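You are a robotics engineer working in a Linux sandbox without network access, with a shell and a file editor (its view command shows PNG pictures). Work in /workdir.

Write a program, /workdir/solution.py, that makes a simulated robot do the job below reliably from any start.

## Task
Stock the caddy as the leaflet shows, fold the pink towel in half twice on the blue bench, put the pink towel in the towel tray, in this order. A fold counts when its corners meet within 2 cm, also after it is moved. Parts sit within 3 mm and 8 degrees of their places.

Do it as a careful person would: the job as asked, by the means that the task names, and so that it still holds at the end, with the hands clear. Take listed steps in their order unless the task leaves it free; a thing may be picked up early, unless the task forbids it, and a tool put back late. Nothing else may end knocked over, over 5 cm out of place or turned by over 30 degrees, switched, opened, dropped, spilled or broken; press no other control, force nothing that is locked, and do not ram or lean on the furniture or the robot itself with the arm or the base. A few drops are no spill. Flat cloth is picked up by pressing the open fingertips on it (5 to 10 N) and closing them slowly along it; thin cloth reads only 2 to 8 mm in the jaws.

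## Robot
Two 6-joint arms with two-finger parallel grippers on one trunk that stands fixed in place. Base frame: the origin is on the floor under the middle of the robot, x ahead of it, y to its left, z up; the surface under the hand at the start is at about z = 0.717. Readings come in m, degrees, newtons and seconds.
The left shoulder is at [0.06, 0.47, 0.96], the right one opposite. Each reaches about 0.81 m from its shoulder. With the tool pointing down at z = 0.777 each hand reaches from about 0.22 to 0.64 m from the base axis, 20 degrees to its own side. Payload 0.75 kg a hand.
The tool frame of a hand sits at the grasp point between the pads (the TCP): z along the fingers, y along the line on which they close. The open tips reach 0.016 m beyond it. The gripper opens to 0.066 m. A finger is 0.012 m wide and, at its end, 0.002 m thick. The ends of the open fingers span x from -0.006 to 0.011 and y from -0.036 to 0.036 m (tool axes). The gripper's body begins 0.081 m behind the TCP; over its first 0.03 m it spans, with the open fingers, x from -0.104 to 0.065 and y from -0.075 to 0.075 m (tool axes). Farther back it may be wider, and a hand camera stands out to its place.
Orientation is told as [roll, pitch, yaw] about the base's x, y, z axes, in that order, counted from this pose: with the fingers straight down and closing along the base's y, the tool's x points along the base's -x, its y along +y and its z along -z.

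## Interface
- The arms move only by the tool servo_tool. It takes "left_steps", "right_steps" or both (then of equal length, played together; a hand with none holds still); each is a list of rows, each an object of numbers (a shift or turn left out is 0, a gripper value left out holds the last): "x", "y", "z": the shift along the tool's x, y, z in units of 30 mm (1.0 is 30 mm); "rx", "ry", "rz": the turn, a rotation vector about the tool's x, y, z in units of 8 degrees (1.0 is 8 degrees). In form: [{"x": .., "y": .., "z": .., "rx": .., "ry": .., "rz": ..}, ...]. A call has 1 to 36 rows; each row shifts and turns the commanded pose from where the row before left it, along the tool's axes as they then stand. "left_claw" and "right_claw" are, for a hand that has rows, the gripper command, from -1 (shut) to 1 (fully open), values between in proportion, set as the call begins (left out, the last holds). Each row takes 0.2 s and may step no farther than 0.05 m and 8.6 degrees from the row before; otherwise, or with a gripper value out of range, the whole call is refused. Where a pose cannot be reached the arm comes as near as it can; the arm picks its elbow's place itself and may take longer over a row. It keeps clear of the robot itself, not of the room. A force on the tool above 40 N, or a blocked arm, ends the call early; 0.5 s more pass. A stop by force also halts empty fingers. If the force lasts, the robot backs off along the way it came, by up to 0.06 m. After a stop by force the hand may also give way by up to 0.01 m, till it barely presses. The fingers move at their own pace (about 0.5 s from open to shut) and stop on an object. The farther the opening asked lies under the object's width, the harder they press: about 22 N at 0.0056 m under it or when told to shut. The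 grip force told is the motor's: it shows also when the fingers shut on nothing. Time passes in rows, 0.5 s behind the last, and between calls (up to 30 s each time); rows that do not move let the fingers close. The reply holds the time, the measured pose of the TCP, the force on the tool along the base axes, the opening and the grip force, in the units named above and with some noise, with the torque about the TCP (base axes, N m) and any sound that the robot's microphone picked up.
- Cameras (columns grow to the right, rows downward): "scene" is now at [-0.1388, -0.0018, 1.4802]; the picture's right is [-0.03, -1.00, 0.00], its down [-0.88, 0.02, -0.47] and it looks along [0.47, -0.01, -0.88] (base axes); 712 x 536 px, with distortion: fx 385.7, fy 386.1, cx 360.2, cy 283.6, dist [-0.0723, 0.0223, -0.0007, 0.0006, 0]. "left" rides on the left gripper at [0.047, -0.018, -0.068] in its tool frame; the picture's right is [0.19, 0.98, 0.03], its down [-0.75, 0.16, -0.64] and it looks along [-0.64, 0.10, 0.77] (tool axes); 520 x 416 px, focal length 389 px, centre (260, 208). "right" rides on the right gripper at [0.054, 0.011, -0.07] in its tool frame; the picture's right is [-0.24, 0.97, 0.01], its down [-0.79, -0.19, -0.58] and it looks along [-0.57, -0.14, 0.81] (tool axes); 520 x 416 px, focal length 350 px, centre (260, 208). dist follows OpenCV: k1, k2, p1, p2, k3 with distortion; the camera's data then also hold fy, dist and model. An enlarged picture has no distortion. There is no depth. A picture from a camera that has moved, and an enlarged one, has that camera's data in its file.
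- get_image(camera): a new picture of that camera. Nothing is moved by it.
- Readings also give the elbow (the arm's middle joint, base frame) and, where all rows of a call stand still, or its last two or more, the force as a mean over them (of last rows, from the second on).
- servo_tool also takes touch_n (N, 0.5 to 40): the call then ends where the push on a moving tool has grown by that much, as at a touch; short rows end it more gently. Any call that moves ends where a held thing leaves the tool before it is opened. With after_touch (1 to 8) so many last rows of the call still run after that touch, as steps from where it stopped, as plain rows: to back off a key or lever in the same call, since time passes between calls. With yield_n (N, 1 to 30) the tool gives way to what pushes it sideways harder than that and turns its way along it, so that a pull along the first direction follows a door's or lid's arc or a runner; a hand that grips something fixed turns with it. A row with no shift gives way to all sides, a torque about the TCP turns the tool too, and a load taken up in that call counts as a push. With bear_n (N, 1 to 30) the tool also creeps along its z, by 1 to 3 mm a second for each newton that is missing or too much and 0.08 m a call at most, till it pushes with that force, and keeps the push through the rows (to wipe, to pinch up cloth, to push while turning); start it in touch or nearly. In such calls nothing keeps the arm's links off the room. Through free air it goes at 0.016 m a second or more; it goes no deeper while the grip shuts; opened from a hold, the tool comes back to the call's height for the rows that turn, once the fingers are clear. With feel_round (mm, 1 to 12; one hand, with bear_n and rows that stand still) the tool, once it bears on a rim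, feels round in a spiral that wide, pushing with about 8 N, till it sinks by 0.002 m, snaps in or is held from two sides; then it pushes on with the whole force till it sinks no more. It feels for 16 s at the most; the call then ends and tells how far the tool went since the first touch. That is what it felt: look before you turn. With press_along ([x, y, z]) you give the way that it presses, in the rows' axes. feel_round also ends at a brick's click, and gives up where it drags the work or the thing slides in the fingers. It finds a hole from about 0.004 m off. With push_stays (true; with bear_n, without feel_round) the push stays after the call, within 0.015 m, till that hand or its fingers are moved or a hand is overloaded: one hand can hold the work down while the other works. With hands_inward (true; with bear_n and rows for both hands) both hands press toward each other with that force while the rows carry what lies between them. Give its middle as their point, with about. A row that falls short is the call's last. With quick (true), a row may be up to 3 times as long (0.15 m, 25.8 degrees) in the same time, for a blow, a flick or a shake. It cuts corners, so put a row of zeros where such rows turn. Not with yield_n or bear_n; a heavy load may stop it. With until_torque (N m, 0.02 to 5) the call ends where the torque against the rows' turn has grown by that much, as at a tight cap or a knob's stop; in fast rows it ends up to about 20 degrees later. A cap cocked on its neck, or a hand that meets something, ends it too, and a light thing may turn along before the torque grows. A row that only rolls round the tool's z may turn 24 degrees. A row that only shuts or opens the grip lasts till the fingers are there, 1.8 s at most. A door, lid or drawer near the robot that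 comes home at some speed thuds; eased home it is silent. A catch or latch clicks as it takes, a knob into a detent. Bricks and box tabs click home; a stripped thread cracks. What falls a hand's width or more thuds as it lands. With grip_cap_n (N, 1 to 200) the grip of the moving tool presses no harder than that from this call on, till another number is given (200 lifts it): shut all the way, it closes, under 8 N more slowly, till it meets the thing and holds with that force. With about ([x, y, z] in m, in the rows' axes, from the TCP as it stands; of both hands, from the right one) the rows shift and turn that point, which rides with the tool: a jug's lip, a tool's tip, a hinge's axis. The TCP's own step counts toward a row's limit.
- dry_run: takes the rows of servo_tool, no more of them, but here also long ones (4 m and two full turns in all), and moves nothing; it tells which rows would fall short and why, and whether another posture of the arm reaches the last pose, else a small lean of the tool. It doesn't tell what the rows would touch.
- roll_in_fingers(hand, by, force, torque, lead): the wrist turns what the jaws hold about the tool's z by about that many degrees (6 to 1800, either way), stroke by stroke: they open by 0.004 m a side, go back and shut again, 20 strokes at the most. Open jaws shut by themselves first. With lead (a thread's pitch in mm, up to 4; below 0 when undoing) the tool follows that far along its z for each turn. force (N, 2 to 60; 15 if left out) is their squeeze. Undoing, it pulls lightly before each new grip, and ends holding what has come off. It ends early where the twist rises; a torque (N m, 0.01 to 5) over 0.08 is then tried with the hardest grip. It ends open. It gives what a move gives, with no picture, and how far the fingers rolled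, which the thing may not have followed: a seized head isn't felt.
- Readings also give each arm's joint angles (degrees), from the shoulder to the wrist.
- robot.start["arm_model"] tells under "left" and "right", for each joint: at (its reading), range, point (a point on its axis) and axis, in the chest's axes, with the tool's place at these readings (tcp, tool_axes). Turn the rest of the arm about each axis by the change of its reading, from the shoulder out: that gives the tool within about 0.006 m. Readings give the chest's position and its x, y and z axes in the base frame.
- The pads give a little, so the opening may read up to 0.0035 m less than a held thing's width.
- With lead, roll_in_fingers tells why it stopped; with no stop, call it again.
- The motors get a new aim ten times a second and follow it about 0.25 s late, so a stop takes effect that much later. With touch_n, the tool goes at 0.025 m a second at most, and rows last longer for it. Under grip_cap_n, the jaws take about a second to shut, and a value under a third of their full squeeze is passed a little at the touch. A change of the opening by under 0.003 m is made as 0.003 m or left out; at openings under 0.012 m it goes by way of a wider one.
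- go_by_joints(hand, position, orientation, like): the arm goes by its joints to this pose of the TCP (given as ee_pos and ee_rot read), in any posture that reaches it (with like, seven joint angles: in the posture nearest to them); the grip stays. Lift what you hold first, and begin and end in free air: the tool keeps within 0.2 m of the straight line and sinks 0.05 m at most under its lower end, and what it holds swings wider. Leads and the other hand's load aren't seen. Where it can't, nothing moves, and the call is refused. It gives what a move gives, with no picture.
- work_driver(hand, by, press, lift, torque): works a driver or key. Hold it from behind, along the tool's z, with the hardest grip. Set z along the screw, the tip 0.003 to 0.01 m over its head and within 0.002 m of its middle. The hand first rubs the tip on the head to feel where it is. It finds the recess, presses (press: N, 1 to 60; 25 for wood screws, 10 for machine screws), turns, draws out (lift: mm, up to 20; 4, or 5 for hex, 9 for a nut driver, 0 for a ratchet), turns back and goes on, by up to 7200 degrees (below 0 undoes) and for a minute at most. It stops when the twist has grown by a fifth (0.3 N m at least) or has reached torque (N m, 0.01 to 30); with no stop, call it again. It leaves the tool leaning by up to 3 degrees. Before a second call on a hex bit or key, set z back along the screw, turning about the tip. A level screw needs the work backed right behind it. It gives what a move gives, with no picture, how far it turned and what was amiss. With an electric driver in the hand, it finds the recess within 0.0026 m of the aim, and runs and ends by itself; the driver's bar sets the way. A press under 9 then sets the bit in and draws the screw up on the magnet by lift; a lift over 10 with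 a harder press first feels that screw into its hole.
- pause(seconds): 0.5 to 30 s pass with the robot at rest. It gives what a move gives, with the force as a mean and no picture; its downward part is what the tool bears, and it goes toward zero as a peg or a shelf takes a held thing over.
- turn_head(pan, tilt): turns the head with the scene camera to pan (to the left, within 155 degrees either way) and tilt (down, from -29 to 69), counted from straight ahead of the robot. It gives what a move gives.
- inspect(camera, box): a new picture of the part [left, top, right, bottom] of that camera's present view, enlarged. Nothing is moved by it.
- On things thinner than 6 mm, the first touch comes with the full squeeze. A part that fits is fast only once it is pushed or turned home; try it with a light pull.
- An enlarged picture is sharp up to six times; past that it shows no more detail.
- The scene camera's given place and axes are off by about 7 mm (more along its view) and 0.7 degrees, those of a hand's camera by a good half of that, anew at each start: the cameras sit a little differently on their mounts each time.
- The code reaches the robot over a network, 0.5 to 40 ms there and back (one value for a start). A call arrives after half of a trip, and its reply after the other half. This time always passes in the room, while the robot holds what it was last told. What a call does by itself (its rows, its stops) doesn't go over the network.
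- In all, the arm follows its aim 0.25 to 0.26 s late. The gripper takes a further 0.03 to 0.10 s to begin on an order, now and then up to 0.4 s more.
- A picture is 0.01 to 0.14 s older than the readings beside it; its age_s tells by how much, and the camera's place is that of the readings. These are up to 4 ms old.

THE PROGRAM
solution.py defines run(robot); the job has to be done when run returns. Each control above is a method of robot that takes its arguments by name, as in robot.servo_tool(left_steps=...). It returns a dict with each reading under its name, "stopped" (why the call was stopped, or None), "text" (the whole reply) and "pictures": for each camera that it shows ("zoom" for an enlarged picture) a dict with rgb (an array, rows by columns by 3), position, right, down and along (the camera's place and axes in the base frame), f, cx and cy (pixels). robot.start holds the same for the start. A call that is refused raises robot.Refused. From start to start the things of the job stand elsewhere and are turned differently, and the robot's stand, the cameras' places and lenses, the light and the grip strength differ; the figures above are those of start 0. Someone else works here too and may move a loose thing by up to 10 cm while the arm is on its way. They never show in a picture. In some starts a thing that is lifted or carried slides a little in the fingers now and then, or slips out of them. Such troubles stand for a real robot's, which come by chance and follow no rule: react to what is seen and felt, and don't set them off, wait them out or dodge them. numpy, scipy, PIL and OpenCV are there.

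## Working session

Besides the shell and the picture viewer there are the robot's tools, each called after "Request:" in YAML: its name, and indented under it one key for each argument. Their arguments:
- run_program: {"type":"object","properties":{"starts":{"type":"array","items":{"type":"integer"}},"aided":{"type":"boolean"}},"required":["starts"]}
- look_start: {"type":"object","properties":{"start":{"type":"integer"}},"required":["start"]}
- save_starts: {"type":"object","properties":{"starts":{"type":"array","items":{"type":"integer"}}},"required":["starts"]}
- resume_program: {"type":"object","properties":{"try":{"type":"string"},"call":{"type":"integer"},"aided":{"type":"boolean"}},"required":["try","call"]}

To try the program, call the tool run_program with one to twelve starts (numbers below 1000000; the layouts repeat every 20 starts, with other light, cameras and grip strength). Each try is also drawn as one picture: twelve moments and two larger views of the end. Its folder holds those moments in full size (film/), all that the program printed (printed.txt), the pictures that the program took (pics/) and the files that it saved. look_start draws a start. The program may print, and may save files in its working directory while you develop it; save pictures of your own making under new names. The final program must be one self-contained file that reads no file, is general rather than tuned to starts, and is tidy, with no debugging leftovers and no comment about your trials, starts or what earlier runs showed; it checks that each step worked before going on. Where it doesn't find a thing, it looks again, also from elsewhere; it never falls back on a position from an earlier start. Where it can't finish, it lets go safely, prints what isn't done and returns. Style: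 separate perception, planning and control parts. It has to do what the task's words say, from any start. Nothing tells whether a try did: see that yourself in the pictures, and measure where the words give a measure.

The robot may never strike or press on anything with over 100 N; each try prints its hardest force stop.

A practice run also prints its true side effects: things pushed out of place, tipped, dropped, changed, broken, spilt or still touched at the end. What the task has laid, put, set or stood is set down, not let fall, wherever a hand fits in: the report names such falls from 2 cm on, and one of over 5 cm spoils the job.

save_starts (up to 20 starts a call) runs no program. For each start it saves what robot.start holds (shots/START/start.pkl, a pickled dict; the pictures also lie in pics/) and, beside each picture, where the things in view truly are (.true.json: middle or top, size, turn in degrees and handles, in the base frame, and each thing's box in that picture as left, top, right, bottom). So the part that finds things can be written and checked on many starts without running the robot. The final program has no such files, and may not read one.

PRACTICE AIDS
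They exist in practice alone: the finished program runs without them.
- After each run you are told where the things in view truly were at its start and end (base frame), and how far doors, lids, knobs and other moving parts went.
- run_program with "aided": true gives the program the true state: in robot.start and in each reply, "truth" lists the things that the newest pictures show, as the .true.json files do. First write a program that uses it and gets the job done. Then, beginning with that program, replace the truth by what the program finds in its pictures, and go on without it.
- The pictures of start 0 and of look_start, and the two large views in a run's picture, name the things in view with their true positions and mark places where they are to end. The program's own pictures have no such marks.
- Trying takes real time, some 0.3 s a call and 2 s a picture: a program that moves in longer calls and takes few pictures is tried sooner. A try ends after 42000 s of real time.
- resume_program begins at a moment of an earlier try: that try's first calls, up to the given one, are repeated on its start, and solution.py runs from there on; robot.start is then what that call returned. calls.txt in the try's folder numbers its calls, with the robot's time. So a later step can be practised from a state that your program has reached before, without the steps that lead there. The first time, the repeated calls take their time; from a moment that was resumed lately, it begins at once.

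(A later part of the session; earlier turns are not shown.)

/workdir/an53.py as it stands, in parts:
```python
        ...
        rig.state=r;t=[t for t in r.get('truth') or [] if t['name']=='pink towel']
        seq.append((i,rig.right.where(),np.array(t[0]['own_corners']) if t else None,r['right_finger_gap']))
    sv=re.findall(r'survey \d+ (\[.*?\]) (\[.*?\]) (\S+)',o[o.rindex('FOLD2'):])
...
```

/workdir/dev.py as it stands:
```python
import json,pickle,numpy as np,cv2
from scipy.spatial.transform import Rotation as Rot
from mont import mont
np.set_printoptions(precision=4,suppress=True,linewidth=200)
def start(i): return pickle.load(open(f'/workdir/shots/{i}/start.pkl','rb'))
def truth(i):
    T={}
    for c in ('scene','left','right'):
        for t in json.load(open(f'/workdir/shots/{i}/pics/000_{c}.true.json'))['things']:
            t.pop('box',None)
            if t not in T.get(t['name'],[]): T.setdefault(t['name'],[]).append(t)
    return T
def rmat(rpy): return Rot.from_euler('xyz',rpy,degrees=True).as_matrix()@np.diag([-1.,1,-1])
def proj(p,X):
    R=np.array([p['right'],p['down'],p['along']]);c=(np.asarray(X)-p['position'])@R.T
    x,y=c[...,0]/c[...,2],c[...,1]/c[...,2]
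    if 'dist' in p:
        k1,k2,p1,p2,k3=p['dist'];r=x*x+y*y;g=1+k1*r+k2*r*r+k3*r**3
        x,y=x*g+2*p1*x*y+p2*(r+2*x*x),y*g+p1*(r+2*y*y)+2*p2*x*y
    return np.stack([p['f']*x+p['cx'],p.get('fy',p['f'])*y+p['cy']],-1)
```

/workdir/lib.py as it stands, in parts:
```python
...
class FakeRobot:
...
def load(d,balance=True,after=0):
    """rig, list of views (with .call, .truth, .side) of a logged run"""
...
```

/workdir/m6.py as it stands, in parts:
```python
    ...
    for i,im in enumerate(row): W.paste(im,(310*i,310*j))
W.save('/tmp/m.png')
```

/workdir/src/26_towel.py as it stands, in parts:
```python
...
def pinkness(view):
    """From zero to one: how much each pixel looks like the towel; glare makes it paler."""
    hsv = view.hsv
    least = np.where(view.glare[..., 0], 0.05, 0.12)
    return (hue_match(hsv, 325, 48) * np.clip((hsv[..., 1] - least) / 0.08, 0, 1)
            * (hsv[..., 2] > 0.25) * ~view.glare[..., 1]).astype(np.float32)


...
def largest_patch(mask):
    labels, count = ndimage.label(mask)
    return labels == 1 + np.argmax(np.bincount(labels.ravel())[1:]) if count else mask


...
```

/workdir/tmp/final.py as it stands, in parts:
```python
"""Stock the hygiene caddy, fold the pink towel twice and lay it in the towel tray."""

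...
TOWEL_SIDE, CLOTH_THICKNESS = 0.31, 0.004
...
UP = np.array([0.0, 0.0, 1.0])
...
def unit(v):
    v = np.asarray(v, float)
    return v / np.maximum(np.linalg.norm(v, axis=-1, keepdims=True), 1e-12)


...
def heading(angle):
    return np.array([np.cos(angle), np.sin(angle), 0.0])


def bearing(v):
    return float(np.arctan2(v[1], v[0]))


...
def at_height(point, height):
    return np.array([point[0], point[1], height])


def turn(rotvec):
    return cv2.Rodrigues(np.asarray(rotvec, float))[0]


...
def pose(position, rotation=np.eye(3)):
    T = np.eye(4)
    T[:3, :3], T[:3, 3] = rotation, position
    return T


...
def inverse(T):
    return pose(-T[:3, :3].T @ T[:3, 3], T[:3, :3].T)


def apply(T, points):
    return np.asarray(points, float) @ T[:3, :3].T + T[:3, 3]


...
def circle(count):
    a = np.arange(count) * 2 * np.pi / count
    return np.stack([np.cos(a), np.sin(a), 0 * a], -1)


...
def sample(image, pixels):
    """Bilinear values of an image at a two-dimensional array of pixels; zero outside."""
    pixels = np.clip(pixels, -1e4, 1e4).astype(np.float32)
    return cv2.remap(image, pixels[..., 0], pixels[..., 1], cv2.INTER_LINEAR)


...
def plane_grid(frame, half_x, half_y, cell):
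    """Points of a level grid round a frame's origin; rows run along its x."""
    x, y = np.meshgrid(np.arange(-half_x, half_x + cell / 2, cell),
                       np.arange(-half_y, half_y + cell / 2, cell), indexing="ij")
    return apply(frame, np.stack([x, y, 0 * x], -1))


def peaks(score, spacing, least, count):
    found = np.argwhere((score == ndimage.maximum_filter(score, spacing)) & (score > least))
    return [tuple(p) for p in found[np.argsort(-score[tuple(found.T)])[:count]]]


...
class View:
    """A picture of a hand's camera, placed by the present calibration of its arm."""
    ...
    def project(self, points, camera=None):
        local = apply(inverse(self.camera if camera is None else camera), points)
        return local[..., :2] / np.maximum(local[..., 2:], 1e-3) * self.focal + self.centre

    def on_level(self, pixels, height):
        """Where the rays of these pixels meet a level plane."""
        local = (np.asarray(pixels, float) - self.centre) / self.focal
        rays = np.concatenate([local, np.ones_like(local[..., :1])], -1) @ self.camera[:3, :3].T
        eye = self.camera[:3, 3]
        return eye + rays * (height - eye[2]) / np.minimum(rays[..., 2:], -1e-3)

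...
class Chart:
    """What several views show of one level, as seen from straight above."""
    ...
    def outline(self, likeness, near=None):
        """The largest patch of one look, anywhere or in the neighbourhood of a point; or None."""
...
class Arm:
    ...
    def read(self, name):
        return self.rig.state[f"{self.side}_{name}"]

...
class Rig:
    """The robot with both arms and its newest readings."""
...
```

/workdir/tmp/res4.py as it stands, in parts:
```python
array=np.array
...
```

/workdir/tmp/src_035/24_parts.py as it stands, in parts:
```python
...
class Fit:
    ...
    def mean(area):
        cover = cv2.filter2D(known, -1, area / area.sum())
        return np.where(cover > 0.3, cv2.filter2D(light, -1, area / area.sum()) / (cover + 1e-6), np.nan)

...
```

```bash
cd /workdir && grep " D \|EXC\|press\|closed" runs/091_start1005/out.txt | cut -c1-200; ls runs/091_start1005/pics | grep png | tail -3
```

```text
[4 253s] D start tip [-75, 63, 260] x [18, 14, 12, 0] y [-14, -3, -16, 0] z [5, 11, 18, 1] (23, 26) 0.0656 0.3
[10 261s] press [(2.4, [-1, -2, -3])]
[14 266s] closed [(2.3, [0, -2, -3])]
[15 268s] D pinched tip [0, -24, 30] x [10, 9, 12, -6] y [-8, 4, -23, 7] z [5, 10, 28, 1] (35, 44) 0.0026 -1.8
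[17 269s] D pull tip [-2, -20, 28] x [9, 9, 10, -5] y [-7, 4, -19, 7] z [5, 11, 25, 1] (30, 38) 0.0026 1.2
[18 270s] D pull tip [-1, -13, 27] x [9, 9, 11, -6] y [-7, 4, -12, 8] z [5, 11, 24, 1] (26, 35) 0.0026 -1.3
[22 276s] D end tip [1, -12, 81] x [11, 9, 12, -5] y [-7, 4, -4, 7] z [5, 11, 19, 1] (22, 27) 0.0656 -1.7
180_right.png
191_right.png
200_right.png
```

```bash
cd /workdir; cat lib.py; sed -n 1,200p src/20_view.py; grep -n "def look_at" -A16 src/50_task.py; grep -n "def viewing\|def look_pose\|def camera_pose" -A22 src/30_plan.py; grep -l LAID runs/*/out.txt | cut -c6-8 | uniq -c | tr '\n' ' '; sed -n 1,34p devhook.py
```

```text
import glob
def note(*a): print(*a)
def true(n): return []
KEEP={};_SPY=[]
for _f in sorted(glob.glob('/workdir/src/*.py')): exec(compile(open(_f).read(),_f,'exec'))
from dev import start,truth,rmat,mont,pickle,json
class FakeRobot:
    def __init__(s,st): s.start=st
def bgr(v): return np.clip(v.rgb,0,255).astype(np.uint8)[:,:,::-1].copy()
def load(d,balance=True,after=0):
    """rig, list of views (with .call, .truth, .side) of a logged run"""
    L=pickle.load(open(d+'/log.pkl','rb'));rig=Rig(FakeRobot(L['start']));K=L['keep'];V=[]
    for a in(rig.left,rig.right):
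        if a.side in K: a.body.errors=K[a.side]
        if balance and a.side+'_balance' in K: a.balance=K[a.side+'_balance']
    for i,(name,k,r) in enumerate(L['calls']):
        if 'left_ee_pos' in r: rig.state=r
        if name in('get_image','inspect') and k['camera']!='scene' and i>=after:
            v=getattr(rig,k['camera']).view_of(list(r['pictures'].values())[0]);v.call=i+1;v.truth=r.get('truth');v.side=k['camera'];V.append(v)
    return rig,V,(Caddy(*K['caddy']) if 'caddy' in K else None),L
def truth_map(caddy,tr):
    """transform from true base frame to the arm's calibrated frame, by the caddy"""
    t=[t for t in tr if t['name']=='hygiene caddy'][0]
    yaw=bearing(caddy.frame[:3,0]);ty=yaw+wrap(np.radians(t['turn'] if 'turn' in t else t['yaw'])-yaw,np.pi/2)
    F=pose([t['centre'][0],t['centre'][1],t['centre'][2]+t['size'][2]/2],turn(UP*ty))
    return caddy.frame@inverse(F)
def replay(L,side='left'):
    """(call number, call, reply, commanded joints, read joints) for each servo call"""
    rig=Rig(FakeRobot(L['start']));arm=getattr(rig,side);C=arm.reading();out=[]
    for i,(name,k,r) in enumerate(L['calls']):
        if name!='servo_tool' or side+'_steps' not in k: continue
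        for w in k[side+'_steps']: C=C@twist(np.r_[np.array([w[a] for a in 'xyz'])*.03,np.radians([w['r'+a]*8 for a in 'xyz'])])
        rig.state=r;q=arm.joints();out.append((i+1,k,r,arm.body.chain.solve(C,q),q))
        if r['stopped'] or 'out of reach' in r['text']: C=arm.reading()
    return out
def show_fit(part,v,others=(),size=400,span=.001,margin=.25):
    px=v.project(part.hull());c=(px.max(0)+px.min(0))/2;w=(px.max(0)-px.min(0)).max()*(1+margin);k=size/w
    A=np.array([[k,0,size/2-k*c[0]],[0,k,size/2-k*c[1]]]);im=cv2.warpAffine(bgr(v),A,(size,size),flags=cv2.INTER_CUBIC)
    f=lambda p:tuple(np.round(A@[*p,1]).astype(int).tolist())
    for p in v.project(apply(part.frame,expected_edges(part,v)[0])): cv2.circle(im,f(p),1,(255,255,0),-1)
    for p in trace_part(part,v,others,span)[1]: cv2.circle(im,f(p),1,(255,0,255),-1)
    return im
# ======================================================================
# Perception: pictures
# ======================================================================

def told_camera(picture):
    axes = np.array([picture["right"], picture["down"], picture["along"]]).T
    return pose(picture["position"], Rotation.from_matrix(axes).as_matrix())


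def sample(image, pixels):
    """Bilinear values of an image at a two-dimensional array of pixels; zero outside."""
    pixels = np.clip(pixels, -1e4, 1e4).astype(np.float32)
    return cv2.remap(image, pixels[..., 0], pixels[..., 1], cv2.INTER_LINEAR)


def to_hsv(rgb):
    return cv2.cvtColor(np.asarray(rgb, np.float32) / 255, cv2.COLOR_RGB2HSV)


def hue_match(hsv, hue, tolerance):
    return np.exp(-(wrap(hsv[..., 0] - hue, 360) / tolerance) ** 4)


def plane_grid(frame, half_x, half_y, cell):
    """Points of a level grid round a frame's origin; rows run along its x."""
    x, y = np.meshgrid(np.arange(-half_x, half_x + cell / 2, cell),
                       np.arange(-half_y, half_y + cell / 2, cell), indexing="ij")
    return apply(frame, np.stack([x, y, 0 * x], -1))


def peaks(score, spacing, least, count):
    found = np.argwhere((score == ndimage.maximum_filter(score, spacing)) & (score > least))
    return [tuple(p) for p in found[np.argsort(-score[tuple(found.T)])[:count]]]


def summit(rows, columns):
    """Where, between its samples, each row has the peak that lies at the given column."""
    r, c = np.arange(len(rows)), np.clip(columns, 1, rows.shape[1] - 2)
    bend = np.minimum(rows[r, c - 1] - 2 * rows[r, c] + rows[r, c + 1], -1e-9)
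    return c + np.clip(0.5 * (rows[r, c - 1] - rows[r, c + 1]) / bend, -1, 1)


def softened(misses, scale):
    """Residuals whose squares grow only slowly past the scale, so that outliers count little."""
    return np.sign(misses) * scale * np.sqrt(np.log1p((misses / scale) ** 2))


class View:
    """A picture of a hand's camera, placed by the present calibration of its arm."""

    def __init__(self, picture, body, joints, opening, balance):
        self.rgb = np.asarray(picture["rgb"], np.float32) * np.asarray(balance, np.float32)
        self.glare = cv2.GaussianBlur(np.asarray(picture["rgb"], np.float32), (0, 0), 1.0) > 246
        self.hsv = to_hsv(cv2.GaussianBlur(self.rgb, (0, 0), 0.7))
        self.focal = picture["f"]
        self.centre = np.array([picture["cx"], picture["cy"]]) - 0.5
        self.body, self.opening = body, opening
        self.joints = body.chain.solve(told_camera(picture) @ inverse(body.told_mount), joints)
        self.place()

    def place(self):
        self.tool = self.body.tool(self.joints)
        self.camera = self.tool @ self.body.mount()
        self.clear = self._beside_fingers((-1, 1))

    def into_jaws(self):
        """The view for a thing between the fingers, to which the farther finger is only background."""
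        view = copy(self)
        view.clear = self._beside_fingers(
            [side for side in (-1, 1) if side * self.body.mount()[1, 3] > self.opening / 2])
        return view

    def _beside_fingers(self, sides):
        """One where the picture shows the room, zero where it shows these of the own fingers."""
        covered = np.zeros(self.rgb.shape[:2], np.uint8)
        for side in sides:
            self.paint(covered, apply(self.tool, finger_corners(self.opening, side)))
        clear = 1 - cv2.dilate(covered, np.ones((7, 7), np.uint8)).astype(np.float32)
        clear[[0, -1]], clear[:, [0, -1]] = 0, 0
        return clear

    def project(self, points, camera=None):
        local = apply(inverse(self.camera if camera is None else camera), points)
        return local[..., :2] / np.maximum(local[..., 2:], 1e-3) * self.focal + self.centre

    def on_level(self, pixels, height):
        """Where the rays of these pixels meet a level plane."""
        local = (np.asarray(pixels, float) - self.centre) / self.focal
        rays = np.concatenate([local, np.ones_like(local[..., :1])], -1) @ self.camera[:3, :3].T
        eye = self.camera[:3, 3]
        return eye + rays * (height - eye[2]) / np.minimum(rays[..., 2:], -1e-3)

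    def paint(self, mask, points, value=1):
        """Fills the outline of a convex solid into a mask."""
        pixels = np.round(np.clip(self.project(points), -2e4, 2e4)).astype(np.int32)
        cv2.fillConvexPoly(mask, cv2.convexHull(pixels), value)

    def beside(self, things):
        """One where neither the fingers nor these things are in the way."""
        free = self.clear.copy()
        for thing in things:
            self.paint(free, thing.hull(), 0)
        return free

    def across(self, points, tangents, camera=None):
        """The pixels of points on an edge, and the edge's normals in the picture."""
        pixels = self.project(points, camera)
        along = unit(self.project(points + 1e-4 * tangents, camera) - pixels)
        return pixels, along[:, ::-1] * [-1, 1]


21:def look_at(arm, target, distance, yaw, lean, roll, lowest):
22-    """Takes the camera to a view of the target, the hand no lower than this, and looks."""
23-    T = viewpoint(arm.body, target, distance, yaw, lean, roll)
24-    T[2, 3] = max(T[2, 3], lowest)
25-    arm.move(within_reach(arm.body, T), rest=4)
26-    return arm.look()
27-
28-
29-def search_caddy(arm, view, height, scale=1.0):
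30-    """A view that shows the caddy, this one or another, and the caddy as it is seen there."""
31-    lookouts = [pose([0.33, y, height + 0.3], hand_rotation(0.0, np.radians(lean)))
32-                for lean in (-5, -25) for y in (0.32, 0.2, 0.44, 0.0)]
33-    while True:
34-        caddy = find_caddy(view, height, scale)
35-        if caddy:
36-            return view, caddy
37-        if not lookouts:
      3 017       3 018       3 019       3 020       2 022       4 023       2 028       5 032       1 033       1 034       8 042       9 043       2 044       5 045      10 053      12 055      12 056       1 058      11 065      10 066      12 067      12 068      12 074 
# ---- development hooks (not part of the final program)
import pickle, time, traceback
np.set_printoptions(precision=4, suppress=True, linewidth=220, formatter={"float": lambda x: "%.3f" % x if abs(x) < 1 and _FINE[0] else "%.1f" % x})
_FINE = [False]
_OUT = []
_SPY = []
def note(*a):
    s = _SPY[0] if _SPY else None
    _OUT.append((f"[{len(s.calls)} {s.t:.0f}s] " if s else "") + " ".join("%.4g" % x if isinstance(x, (float, np.floating)) else str(x) for x in a).replace("\n", " "))
class Spy:
    def __init__(self, robot):
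        self.r = robot; self.start = robot.start; self.Refused = robot.Refused; self.calls = []; self.t = 0; self.truth = robot.start.get("truth")
    def __getattr__(self, name):
        def call(**k):
            r = getattr(self.r, name)(**k)
            self.calls.append((name, k, r)); self.t = r.get("t", self.t); self.truth = r.get("truth") or self.truth
            if r.get("stopped") or "out of reach" in r["text"] or "sound" in r["text"]:
                note("!!", r.get("stopped"), {a: r[a] for a in r if "reach" in a or "sound" in a})
            return r
        return call
def true(name):
    return [t for t in (_SPY[0].truth or []) if t["name"] == name] if _SPY else []
_run = run
def run(robot):
    spy = Spy(robot); _SPY[:] = [spy]; del _OUT[:]; t0 = time.time(); c0 = time.process_time()
    try:
        _run(spy)
    except Exception:
        note("EXC", traceback.format_exc().splitlines()[-1], [(f.name, f.line[:40]) for f in traceback.extract_tb(__import__("sys").exc_info()[2])[:1:-1]]); print(traceback.format_exc()[-60:])
    note("wall", time.time() - t0, "cpu", time.process_time() - c0)
    open("out.txt", "w").write("\n".join(_OUT) + "\n")
    pickle.dump(dict(start=spy.start, calls=spy.calls, keep=KEEP), open("log.pkl", "wb"))
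KEEP = {}
```

```bash
cd /workdir && cat > an57.py <<'E'
# cache of the last looks at the towel in the tray -> tmp/ends.pkl
import sys,re,os,lib;from lib import *
lib.note=lambda *a:0
out=pickle.load(open('tmp/ends.pkl','rb')) if os.path.exists('tmp/ends.pkl') else {}
for f in sorted(glob.glob('runs/0[4-7]*/out.txt')):
    d=f[:-8];o=open(f).read()
    if 'LAID' not in o or 'in tray' not in o or d in out: continue
    n=int(re.findall(r'\[(\d+) \d+s\] LAID',o)[-1])
    try:
        rig,V,_,L=load(d,after=n);K=L['keep']
        if 'right' not in K or 'bench' not in K: continue
        V=[v for v in V if v.side=='right']
        c=np.array([t for t in V[-1].truth if t['name']=='pink towel'][0]['own_corners'])+K.get('off',0)
        P=[]
        for v in V:
            p=list(L['calls'][v.call-1][2]['pictures'].values())[0];P.append((p,v.joints,v.opening))
        out[d]=dict(start={k:v for k,v in L['start'].items() if k!='pictures'},errors=K['right'],balance=rig.right.balance,bench=K['bench'],c=c,P=P,off='off' in K)
        out[d]['start']['pictures']={c:{k:v for k,v in p.items() if k!='rgb'} for c,p in L['start']['pictures'].items()}
    except Exception as e: print(d,repr(e)[:60])
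pickle.dump(out,open('tmp/ends.pkl','wb'));print(len(out),sum(v['off'] for v in out.values()))
E
time python3 an57.py; cat > ends.py <<'E'
import lib;from lib import *
lib.note=lambda *a:0
def cases(only=None):
    for d,S in pickle.load(open('tmp/ends.pkl','rb')).items():
        name=d[5:9]+d[14:]
        if not S['off'] or (only and name not in only): continue
        rig=Rig(FakeRobot(S['start']));b=rig.right.body;b.errors=S['errors']
        V=[View(p,b,j,o,S['balance']) for p,j,o in S['P']]
        o=Chart(V,S['bench']+.016).outline(pinkness);c=S['c']
        yaw=o.yaw+np.pi/2*np.round((bearing(c.mean(0)-o.middle)-np.pi/4-o.yaw)/(np.pi/2))
        yield name,V,o,yaw,c,S['bench']
E
cat > an58.py <<'E'
from ends import *
import sys
T=[]
for name,V,o,yaw,c,bench in cases():
    R=turn(UP*yaw);d=(c-c[3])@R;short=d[:,1].max()-d[2,1]
    F=pose(at_height(c[2]-R@[.02,.005,0],bench+.022),R);G=plane_grid(F,.04,.04,.0004)[::-1,::-1]
    ims=[]
    for v in V[:2]:
        im=sample(v.rgb,v.project(G));im=im*170/np.median(im[120:,120:,0]);im=np.uint8(im.clip(0,255))[...,::-1].copy()
        for k,col in enumerate(((255,0,0),(0,255,0),(0,255,255),(0,0,255))):
            p=apply(inverse(F),v.on_level(v.project(c[k]),bench+.022));cv2.circle(im,(int(100-p[1]/.0004),int(100-p[0]/.0004)),2,col,-1)
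        cv2.putText(im,name,(2,195),0,.4,(255,255,255));ims.append(im)
    T.append((short,np.hstack(ims)))
T.sort(key=lambda t:-t[0]);print([round(t[0]*1e3) for t in T]);T=[t[1] for t in T[:18]]
cv2.imwrite('/tmp/m.png',np.vstack([np.hstack(T[i:i+3]) for i in range(0,18,3)]))
E
python3 an58.py
```

```text
116 96
[43, 34, 22, 21, 19, 19, 19, 18, 18, 17, 17, 17, 17, 17, 17, 17, 17, 17, 16, 16, 16, 16, 16, 16, 16, 16, 16, 16, 15, 15, 15, 15, 15, 15, 14, 14, 14, 14, 14, 14, 14, 14, 14, 14, 14, 13, 13, 13, 13, 13, 13, 13, 13, 13, 12, 12, 12, 12, 12, 12, 12, 12, 12, 12, 12, 12, 12, 12, 11, 11, 11, 11, 11, 10, 10, 10, 10, 9, 9, 9, 8, 8, 8, 8, 8, 8, 7, 7, 7, 6, 4, 3, 2, 0, 0, 0]
real	0m6.331s
user	0m3.962s
sys	0m2.358s
```

View /tmp/m.png

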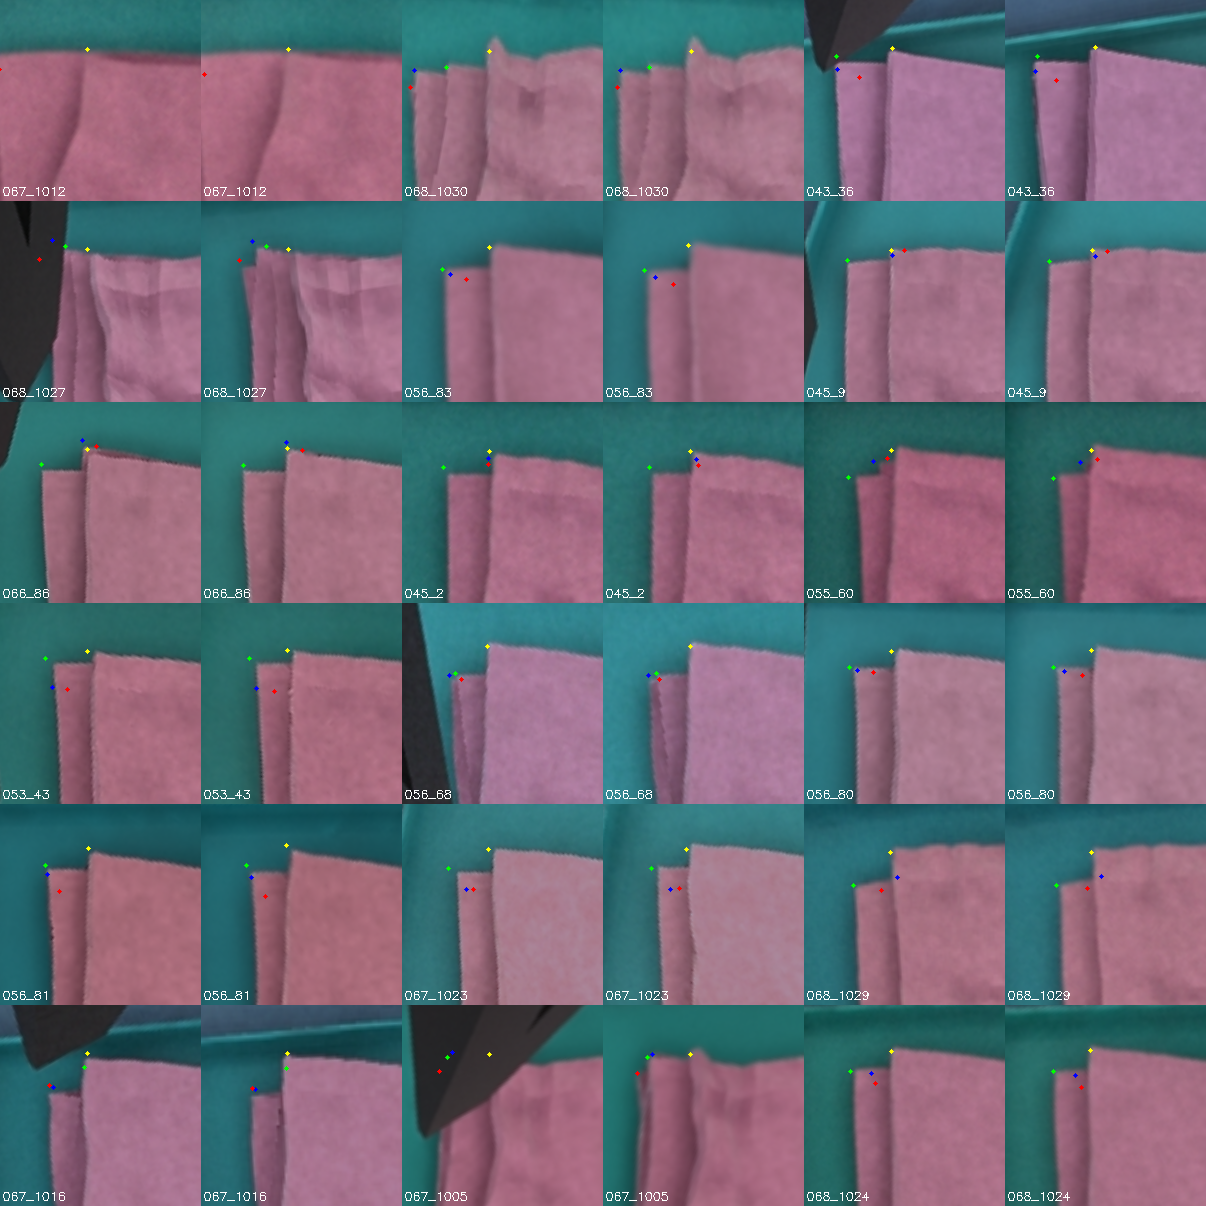

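```bash
cd /workdir; cat > an59.py <<'E'
from ends import *
CELL=.0005
def profile(v,corner,R,w=3):
    ahead,left=R.T[:2];insets=np.arange(-.02,.06,CELL);backs=np.arange(.006,.03,.001);slopes=np.linspace(-.4,.4,11)
    red=cv2.GaussianBlur(v.rgb[...,0],(0,0),.5);S=[]
    for s in slopes:
        px=v.project(corner-backs[:,None,None]*ahead-(insets+s*backs[:,None])[...,None]*left)
        L=np.log(sample(red,px)+1);ok=sample(v.clear,px)>.99
        st=(np.roll(L,-w,1)-np.roll(L,w,1))*np.roll(ok,w,1)*np.roll(ok,-w,1);st[:,:w]=0;st[:,-w:]=0
        S.append(np.median(st,0))
    return insets,np.array(S),slopes
A=[]
for name,V,o,yaw,c,bench in cases():
    R=turn(UP*yaw);h=bench+.022;corner=at_height(o.points[np.argmax(o.points@(R[:,0]+R[:,1]))],h)
    row=[]
    for v in V[:2]:
        i,S,sl=profile(v,corner,R);s=S.max(0);t=(corner-v.on_level(v.project(c[2]),h))@R[:,1]
        row+=[s[abs(i-t-.001)<.004].max(),s[i>t+.013].max(),sample(v.clear,v.project(corner+.02*circle(12)[None])).min()]
    A.append((name,row))
B=np.array([r for _,r in A])
for k in(0,3):
    ok=B[:,k+2]>.99;print(ok.sum(),'true',np.sort(B[ok,k])[:14].round(2),'false',np.sort(B[ok,k+1])[::-1][:14].round(2))
print([(n,np.round(r,2).tolist()) for n,r in A if max(r[1],r[4])>.09])
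E
python3 an59.py
```

```text
Traceback (most recent call last):
  File "/workdir/an59.py", line 18, in <module>
    row+=[s[abs(i-t-.001)<.004].max(),s[i>t+.013].max(),sample(v.clear,v.project(corner+.02*circle(12)[None])).min()]
          ~~~~~~~~~~~~~~~~~~~~~~~~~^^
ValueError: zero-size array to reduction operation maximum which has no identity
```

```bash
cd /workdir && sed -i 's/<.004\].max()/<.004].max(initial=0)/; s/t+.013\].max()/t+.013].max(initial=0)/' an59.py && python3 an59.py
```

```text
54 true [0.   0.2  0.21 0.22 0.24 0.26 0.26 0.27 0.27 0.28 0.28 0.29 0.29 0.29] false [1.12 0.1  0.09 0.09 0.05 0.05 0.05 0.05 0.05 0.05 0.05 0.05 0.04 0.04]
95 true [0.   0.15 0.2  0.2  0.22 0.22 0.23 0.23 0.23 0.23 0.23 0.24 0.24 0.25] false [1.05 0.14 0.11 0.1  0.09 0.08 0.07 0.07 0.07 0.06 0.06 0.05 0.05 0.05]
[('044_19', [0.0, 1.1200000047683716, 1.0, 0.0, 1.0499999523162842, 1.0]), ('053_44', [0.5099999904632568, 0.10999999940395355, 0.0, 0.6700000166893005, 0.10999999940395355, 1.0]), ('067_1005', [0.0, 0.07999999821186066, 0.0, 0.23000000417232513, 0.09000000357627869, 1.0]), ('068_1027', [0.28999999165534973, 0.15000000596046448, 0.0, 0.25, 0.14000000059604645, 1.0]), ('068_1030', [0.20999999344348907, 0.10000000149011612, 1.0, 0.20000000298023224, 0.07000000029802322, 1.0]), ('074_64', [0.8500000238418579, 0.09000000357627869, 1.0, 0.8299999833106995, 0.10000000149011612, 1.0])]
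```

```bash
cd /workdir; cp -r src tmp/src_087; cat >> src/26_towel.py <<'E'
def stack_corners(view, corner, yaw):
    """The top layer's corner near this far left corner of a stack, and the corner of the lower layer
    that stands out farthest to its left. None if no lower layer does, or the view does not show them.

    Each layer shades the next along its edge: the innermost line at which the cloth brightens is the top's."""
    ahead, left = heading(yaw), heading(yaw + np.pi / 2)
    slopes, insets = np.linspace(-0.4, 0.4, 11), np.arange(-0.02, 0.06, 0.0005)
    backs = np.arange(0.006, 0.03, 0.001)[:, None, None]
    lines = [view.project(corner - backs * (ahead + slope * left) - insets[:, None] * left) for slope in slopes]
    if sample(view.clear, lines[len(lines) // 2]).mean() < 0.97:
        return None
    light = np.log1p(cv2.GaussianBlur(view.rgb[..., 0], (0, 0), 0.5))
    profiles = np.array([sample(light, pixels) for pixels in lines])
    steps = np.median(profiles[..., 6:] - profiles[..., :-6], 1)
    edges = peaks(steps.max(0), 9, 0.16, 8)
    if len(edges) < 2:
        return None
    [innermost] = max(edges)
    along = unit(ahead + slopes[np.argmax(steps[:, innermost])] * left)
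    grid = plane_grid(pose(corner - insets[innermost + 3] * left, turn(UP * bearing(along))), 0.03, 0.06, 0.0005)
    pink = ndimage.binary_opening(sample(pinkness(view), view.project(grid)) > 0.3, iterations=2)
    edge = grid.shape[1] // 2
    top = grid[min(round(pink[:, edge - 20:edge - 6].sum(0).mean()), len(grid) - 1), edge]
    beside = grid[:, edge + 6:][pink[:, edge + 6:]]
    if len(beside) < 100:
        return None
    lower = beside[np.argmax(beside @ (left + 0.6 * ahead))]
    return top, view.on_level(view.project(lower), corner[2] - 2 * CLOTH_THICKNESS)


E
cat > an60.py <<'E'
from ends import *
np.set_printoptions(precision=1,suppress=True,linewidth=200)
A=[];N=[]
for name,V,o,yaw,c,bench in cases():
    R=turn(UP*yaw);h=bench+.023;corner=at_height(o.points[np.argmax(o.points@(R[:,0]+R[:,1]))],h)
    r=stack_corners(V[1],corner,yaw);d=(c-c[2])@R*1e3
    sp=lambda d:max(np.linalg.norm((a-b)[:2]) for a in d for b in d)
    if r is None: N.append((name,round(d[:,1].max()),round(sp(d))));continue
    t,l=[(p-c[2])@R*1e3 for p in r];A.append([*t[:2],*(l-d[np.argmax(d[:,1]+.6*d[:,0]-99*(np.arange(4)==2))])[:2],*(d[3]-l)[:2],*(d[0]-l)[:2],*(d[1]-l)[:2],np.linalg.norm((t-l)[:2]),sp(d),sp(d[[0,1,3]]),(c[2,2]-bench)*1e3])
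    if np.abs(A[-1][:4]).max()>7 or sp(d)>19.5: print(name,np.array(A[-1]).round().astype(int))
A=np.array(A);print(len(A),N);print('top err, lower err, 3-l, 0-l, 1-l, est, spread, spread013, z');print(np.median(A,0));print(A.std(0))
E
python3 an60.py
```

```text
043_36 [  0  -1  -3   0  -4 -10  -2  -1   3   0  24  22  12  27]
045_9 [  0   0  -4  -1  11 -22   7 -18   4   1  18  24  24  23]
055_61 [ 0  0 -9  2  5 -5  9 -2  2  2 13 14  8 28]
055_64 [  1   0  -2  -2  12 -20  10 -16   2   2  14  24  24  23]
055_71 [ -2   2  -5   1   7 -25   9 -16   5  -1  14  24  24  23]
055_77 [  2  -1  -1  -2   6 -18   7 -14   1   2  16  21  21  23]
066_86 [  0   1  -3   0  14 -22  14 -16   3   0  18  25  25  26]
066_87 [  2   1  -6   0  29 -15  29 -22   6   0  22  31  31  24]
067_1008 [  2   0   0   0 -10  -2  -3  -8   0   0  19  22  10  24]
067_1012 [ 0 -2 -1  0 -3 -2 -6  4  1  0 41 44  8 22]
067_1016 [ -1   4  -7  -1   7   1   5  -1  12 -14  19  19  16  24]
068_1027 [-2 -3 -9 -3  9  3 14 -3  9 -9 21 21 12 23]
068_1030 [ -2  -1  -2  -5   2   5   6   3   3 -11  30  34  16  21]
074_1005 [  0  -4  -2  -1 -12   4   6 -11   2   1  16  23  23  22]
53 [('043_22', 12, 15), ('043_28', 12, 13), ('043_33', 13, 15), ('043_37', 14, 14), ('044_18', 3, 7), ('044_19', 0, 84), ('053_40', 8, 10), ('053_44', 12, 14), ('053_48', 11, 12), ('053_49', 12, 13), ('053_56', 10, 10), ('053_59', 14, 16), ('055_66', 9, 11), ('055_74', 12, 12), ('056_83', 19, 20), ('056_84', 16, 16), ('056_91', 14, 18), ('066_1001', 16, 16), ('066_1004', 8, 9), ('066_53', 0, 7), ('066_54', 12, 13), ('066_79', 4, 9), ('066_89', 11, 14), ('066_90', 7, 19), ('067_1006', 11, 12), ('067_1011', 7, 18), ('067_1017', 15, 15), ('067_1018', 11, 14), ('067_1020', 14, 18), ('067_1022', 11, 11), ('068_1012', 8, 8), ('068_1021', 12, 12), ('068_1026',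 7, 10), ('068_1029', 17, 19), ('068_1033', 10, 17), ('068_1034', 12, 12), ('068_1035', 9, 9), ('068_1039', 0, 8), ('074_1012', 10, 10), ('074_41', 12, 13), ('074_60', 6, 16), ('074_64', 8, 11), ('074_87', 2, 8)]
top err, lower err, 3-l, 0-l, 1-l, est, spread, spread013, z
[ 0.1 -0.2 -2.8 -1.3  2.  -4.2  4.8 -1.8  2.2  0.9 14.7 17.   9.4 24.2]
[1.6 1.8 2.1 1.4 7.  6.9 6.2 6.4 2.5 3.9 5.2 6.  6.3 2.2]
```

```bash
cd /workdir && cat > /tmp/t.py <<'E'
from ends import *
import sys,collections
C=collections.Counter()
def tr(f,e,a):
    if f.f_code.co_name!='stack_corners': return None
    if e=='return' and a is None: C[f.f_lineno-f.f_code.co_firstlineno]+=1
    return tr
for name,V,o,yaw,c,bench in cases():
    R=turn(UP*yaw);corner=at_height(o.points[np.argmax(o.points@(R[:,0]+R[:,1]))],bench+.023)
    sys.settrace(tr);stack_corners(V[1],corner,yaw);sys.settrace(None)
print(C)
E
PYTHONPATH=. python3 /tmp/t.py; grep -n "def viewpoint" -A12 src/30_plan.py; grep -n "def within_reach" -A14 src/30_plan.py;grep -n "def tips_at" -A6 src/*.py
```

```text
5:def viewpoint(body, target, distance, yaw, lean, roll=0.0):
6-    """The hand pose (angles in degrees) whose camera sees the target between the fingertips."""
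7-    rotation = hand_rotation(*np.radians([yaw, lean])) @ turn([np.radians(roll), 0.0, 0.0])
8-    eye = body.mount()[:3, 3]
9-    return pose(target - rotation @ (eye + distance * unit(TIP - eye)), rotation)
10-
11-
12-def within_reach(body, T):
13-    """The pose, or the nearest to it on the way to an easy one that the arm does reach."""
14-    shoulder = body.chain.shoulder
15-    outward = bearing(T[:3, 3] - shoulder)
16-    easy = pose([*(shoulder + 0.35 * heading(outward))[:2], min(T[2, 3], shoulder[2] + 0.05)],
17-                hand_rotation(outward))
12:def within_reach(body, T):
13-    """The pose, or the nearest to it on the way to an easy one that the arm does reach."""
14-    shoulder = body.chain.shoulder
15-    outward = bearing(T[:3, 3] - shoulder)
16-    easy = pose([*(shoulder + 0.35 * heading(outward))[:2], min(T[2, 3], shoulder[2] + 0.05)],
17-                hand_rotation(outward))
18-    for share in np.linspace(0, 1, 21):
19-        if body.reaches(between(T, easy, share), 0.03):
20-            return between(T, easy, share)
21-    return easy
22-
23-
24-def drawn_back(T):
25-    """A pose from which the camera has in view what lies under the fingers at this one."""
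26-    return shifted(T, -0.035 * heading(yaw_of(T)))
src/10_geometry.py:83:def tips_at(point, yaw, lean=0.0):
src/10_geometry.py-84-    rotation = hand_rotation(yaw, lean)
src/10_geometry.py-85-    return pose(point - rotation @ TIP, rotation)
src/10_geometry.py-86-
src/10_geometry.py-87-
src/10_geometry.py-88-def plumb(T):
src/10_geometry.py-89-    """The hand's pose, turned about its fingertips until the fingers point straight down."""Traceback (most recent call last):
  File "/tmp/t.py", line 1, in <module>
    from ends import *
  File "/workdir/ends.py", line 1, in <module>
    import lib;from lib import *
    ^^^^^^^^^^
  File "/workdir/lib.py", line 5, in <module>
    for _f in sorted(glob.glob('/workdir/src/*.py')): exec(compile(open(_f).read(),_f,'exec'))
                                                      ~~~~^^^^^^^^^^^^^^^^^^^^^^^^^^^^^^^^^^^^
  File "/workdir/src/00_head.py", line 10, in <module>
    import cv2
ModuleNotFoundError: No module named 'cv2'
```

```bash
cd /workdir && cp /tmp/t.py an61.py && python3 an61.py; grep -c "def stack_corners" src/26_towel.py
```

```text
Counter({16: 33, 25: 9, 10: 1})
1
```

```bash
cd /workdir && cat > an58.py <<'E'
from ends import *
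import sys
T=[]
for name,V,o,yaw,c,bench in cases(sys.argv[1:]):
    R=turn(UP*yaw);F=pose(at_height(c[2]-R@[.02,.005,0],bench+.023),R);G=plane_grid(F,.04,.04,.0004)[::-1,::-1];v=V[1]
    corner=at_height(o.points[np.argmax(o.points@(R[:,0]+R[:,1]))],bench+.023)
    im=sample(v.rgb,v.project(G));im=im*170/np.median(im[120:,120:,0]);im=np.uint8(im.clip(0,255))[...,::-1].copy()
    for q,col in zip([*c,corner],((255,0,0),(0,255,0),(0,255,255),(0,0,255),(255,255,255))):
        p=apply(inverse(F),v.on_level(v.project(q),bench+.023));cv2.circle(im,(int(100-p[1]/.0004),int(100-p[0]/.0004)),2,col,-1)
    ray=(corner-v.camera[:3,3])@R
    cv2.putText(im,name+' %.2f %.2f'%tuple(ray[:2]/-ray[2]),(2,195),0,.4,(255,255,255));T.append(im)
cv2.imwrite('/tmp/m.png',np.hstack(T))
E
python3 an58.py 056_83 056_84 066_1001 068_1029 067_1017 074_41
```

```text
(no output)
```

View /tmp/m.png

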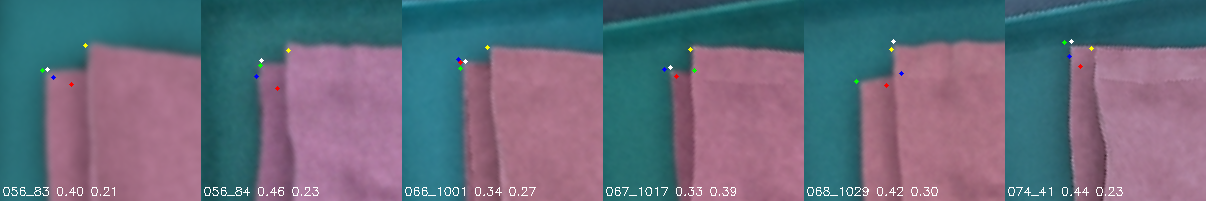

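```bash
cd /workdir && cat > an61.py <<'E'
from ends import *
import sys
def tr(f,e,a):
    if f.f_code.co_name!='stack_corners': return None
    if e=='return': L=f.f_locals;print(name,f.f_lineno-f.f_code.co_firstlineno,[int(e[0]) for e in L['edges']],(L['steps'].max(0)[20:100:3]*100).round().astype(int).tolist())
    return tr
for name,V,o,yaw,c,bench in cases(sys.argv[1:]):
    R=turn(UP*yaw);corner=at_height(o.points[np.argmax(o.points@(R[:,0]+R[:,1]))],bench+.023)
    sys.settrace(tr);stack_corners(V[1],corner,yaw);sys.settrace(None)
E
python3 an61.py 056_83 056_84 066_1001 068_1029 067_1017 074_41
```

```text
056_83 25 [34, 1] [55, 73, 78, 83, 94, 96, 95, 87, 71, 53, 38, 35, 7, 12, 13, 13, 13, 14, 11, 8, 4, 2, 2, 2, 2, 2, 2]
056_84 16 [32] [52, 60, 78, 87, 90, 87, 82, 65, 55, 52, 40, 23, 22, 21, 17, 14, 10, 6, 2, 1, 1, 1, 1, 0, 1, 1, 1]
066_1001 16 [35] [43, 55, 72, 80, 87, 91, 84, 71, 53, 50, 47, 35, 25, 22, 19, 9, 3, 2, 1, 1, 1, 2, 1, 2, 2, 2, 1]
067_1017 16 [38] [28, 42, 57, 78, 96, 105, 106, 97, 79, 59, 55, 41, 30, 29, 22, 12, 4, 2, 1, 0, 1, 1, 1, 2, 3, 3, 4]
068_1029 16 [9] [64, 40, 26, 21, 22, 23, 23, 22, 18, 12, 4, 1, 2, 2, 2, 2, 2, 2, 3, 3, 4, 4, 4, 4, 3, 3, 3]
074_41 16 [35] [23, 45, 54, 87, 107, 116, 114, 106, 77, 41, 31, 30, 27, 24, 11, 3, 1, 1, 1, 1, 1, 1, 1, 1, 1, 2, 2]
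```

```bash
cd /workdir && cat > e.py <<'E'
s=open('src/26_towel.py').read();s=s[:s.index('def stack_corners')]
s+='''def top_layer_edge(view, near, yaw):
    """A frame on the left edge of a stack's top layer, beside this point; None if the view hides it.

    Each layer shades the next along its edge: the top's is the innermost line at which it gets lighter."""
    ahead, left = heading(yaw), heading(yaw + np.pi / 2)
    ways = ahead + np.linspace(-0.4, 0.4, 11)[:, None] * left
    starts = near - np.arange(-0.03, 0.055, 0.0005)[:, None] * left
    lines = [view.project(starts + np.linspace(-0.011, 0.011, 23)[:, None, None] * way) for way in ways]
    light = np.log1p(cv2.GaussianBlur(view.rgb[..., 0], (0, 0), 0.5))
    profiles = np.array([sample(light, pixels) for pixels in lines])
    steps = np.median(profiles[..., 6:] - profiles[..., :-6], 1)
    edges = peaks(steps, (2 * len(ways), 9), 0.15, 8)
    if not edges or sample(view.clear, lines[len(lines) // 2]).mean() < 0.97:
        return None
    way, start = max(edges, key=lambda edge: edge[1])
    return pose(starts[start + 3], turn(UP * bearing(ways[way])))


def stack_corners(view, corner, yaw):
    """Near this far left corner of the folded towel: the top layer's corner, and that of the lower
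    layer which stands out to its left. None if none does."""
    edge = top_layer_edge(view, corner - 0.019 * heading(yaw), yaw)
    if edge is None:
        return None
    grid = plane_grid(np.eye(4), 0.045, 0.06, 0.0005)
    pink = sample(pinkness(view), view.project(apply(edge, grid))) > 0.25
    points = grid[largest_patch(ndimage.binary_opening(pink, iterations=2))]
    on_top, beside = points[abs(points[:, 1] + 0.007) < 0.003], points[points[:, 1] > 0.002]
    if min(len(on_top), len(beside)) < 200:
        return None
    lower = apply(edge, beside[np.argmax(beside @ [0.6, 1.0, 0.0])])
    return (apply(edge, [on_top[:, 0].max(), 0.0, 0.0]),
            view.on_level(view.project(lower), corner[2] - 2 * CLOTH_THICKNESS))


'''
open('src/26_towel.py','w').write(s)
E
python3 e.py; sed -i 's/h=bench+.023/h=bench+.024/' an60.py; python3 an60.py
```

```text
043_27 [-3  0 -8  1  4 -4  8 -1  6  0 15 14  6 23]
043_36 [  0  -1  -2   0  -5 -10  -2  -1   2   0  23  22  12  27]
044_19 [ 72 -29  -6  -4  11 -30   6   4  16  -9  18  84  34  12]
045_9 [  0  -1  -4  -1  11 -22   7 -17   4   1  20  24  24  23]
055_61 [ -1   1 -10   2   5  -5  10  -2   3   2  12  14   8  28]
055_64 [  0   0  -2  -2  12 -20  10 -16   2   2  14  24  24  23]
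055_71 [ -2   2  -5   1   7 -25   9 -16   5  -1  14  24  24  23]
055_77 [  1  -1  -1  -3   6 -18   8 -14   1   3  16  21  21  23]
056_67 [-3 -2 -7 -3  7 -2  7  3 11 -3 20 18  7 23]
056_83 [ 1  2 -2 -2  1 -8  2 -1  2  2 18 20  9 27]
066_1004 [ 0  2 -9 -1  9  1  6 -2  3  1  7  9  6 23]
066_86 [ -1   1  -3   0  14 -22  14 -16   3   0  18  25  25  26]
066_87 [  2   1  -6   0  29 -15  29 -22   6   0  22  31  31  24]
066_89 [ -2   0 -14   3  14  -3  12  -9   3   2  14  14  14  23]
067_1005 [ 0  1 -8  3  6 -2 12 -6  8 -3 19 17  7 22]
067_1008 [  2  -4   0  -1 -10  -2  -3  -7   0   1  21  22  10  24]
067_1012 [ 0 -2 -1 -1 -3 -1 -6  5  1  1 40 44  8 22]
067_1016 [ -2   2  -7  -2   7   2   5  -1  12 -14  20  19  16  24]
067_1022 [-2  0 -9 -5  9  5 11 -1  7 -4  9 11  9 22]
068_1027 [-2 -2 -9 -3  9  3 15 -3 10 -9 20 21 12 23]
068_1030 [ -1  -1  -2  -6   2   6   6   3   4 -11  30  34  16  21]
074_1005 [  0  -3  -1  -1 -13   4   5 -11   1   1  16  23  23  22]
074_87 [ -3   1 -15   0  18  -7  15   0  15  -3   9   8   8  26]
85 [('053_40', 8, 10), ('055_63', 8, 8), ('066_53', 0, 7), ('066_79', 4, 9), ('066_90', 7, 19), ('067_1011', 7, 18), ('068_1026', 7, 10), ('068_1033', 10, 17), ('068_1039', 0, 8), ('074_1012', 10, 10), ('074_60', 6, 16)]
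top err, lower err, 3-l, 0-l, 1-l, est, spread, spread013, z
[-0.2  0.5 -3.4 -1.4  3.3 -3.8  4.7 -1.1  2.9  1.  13.2 15.1  9.  24.2]
[7.9 3.5 2.9 1.7 6.7 6.7 5.9 5.8 3.2 3.7 5.5 9.2 6.1 2.5]
```

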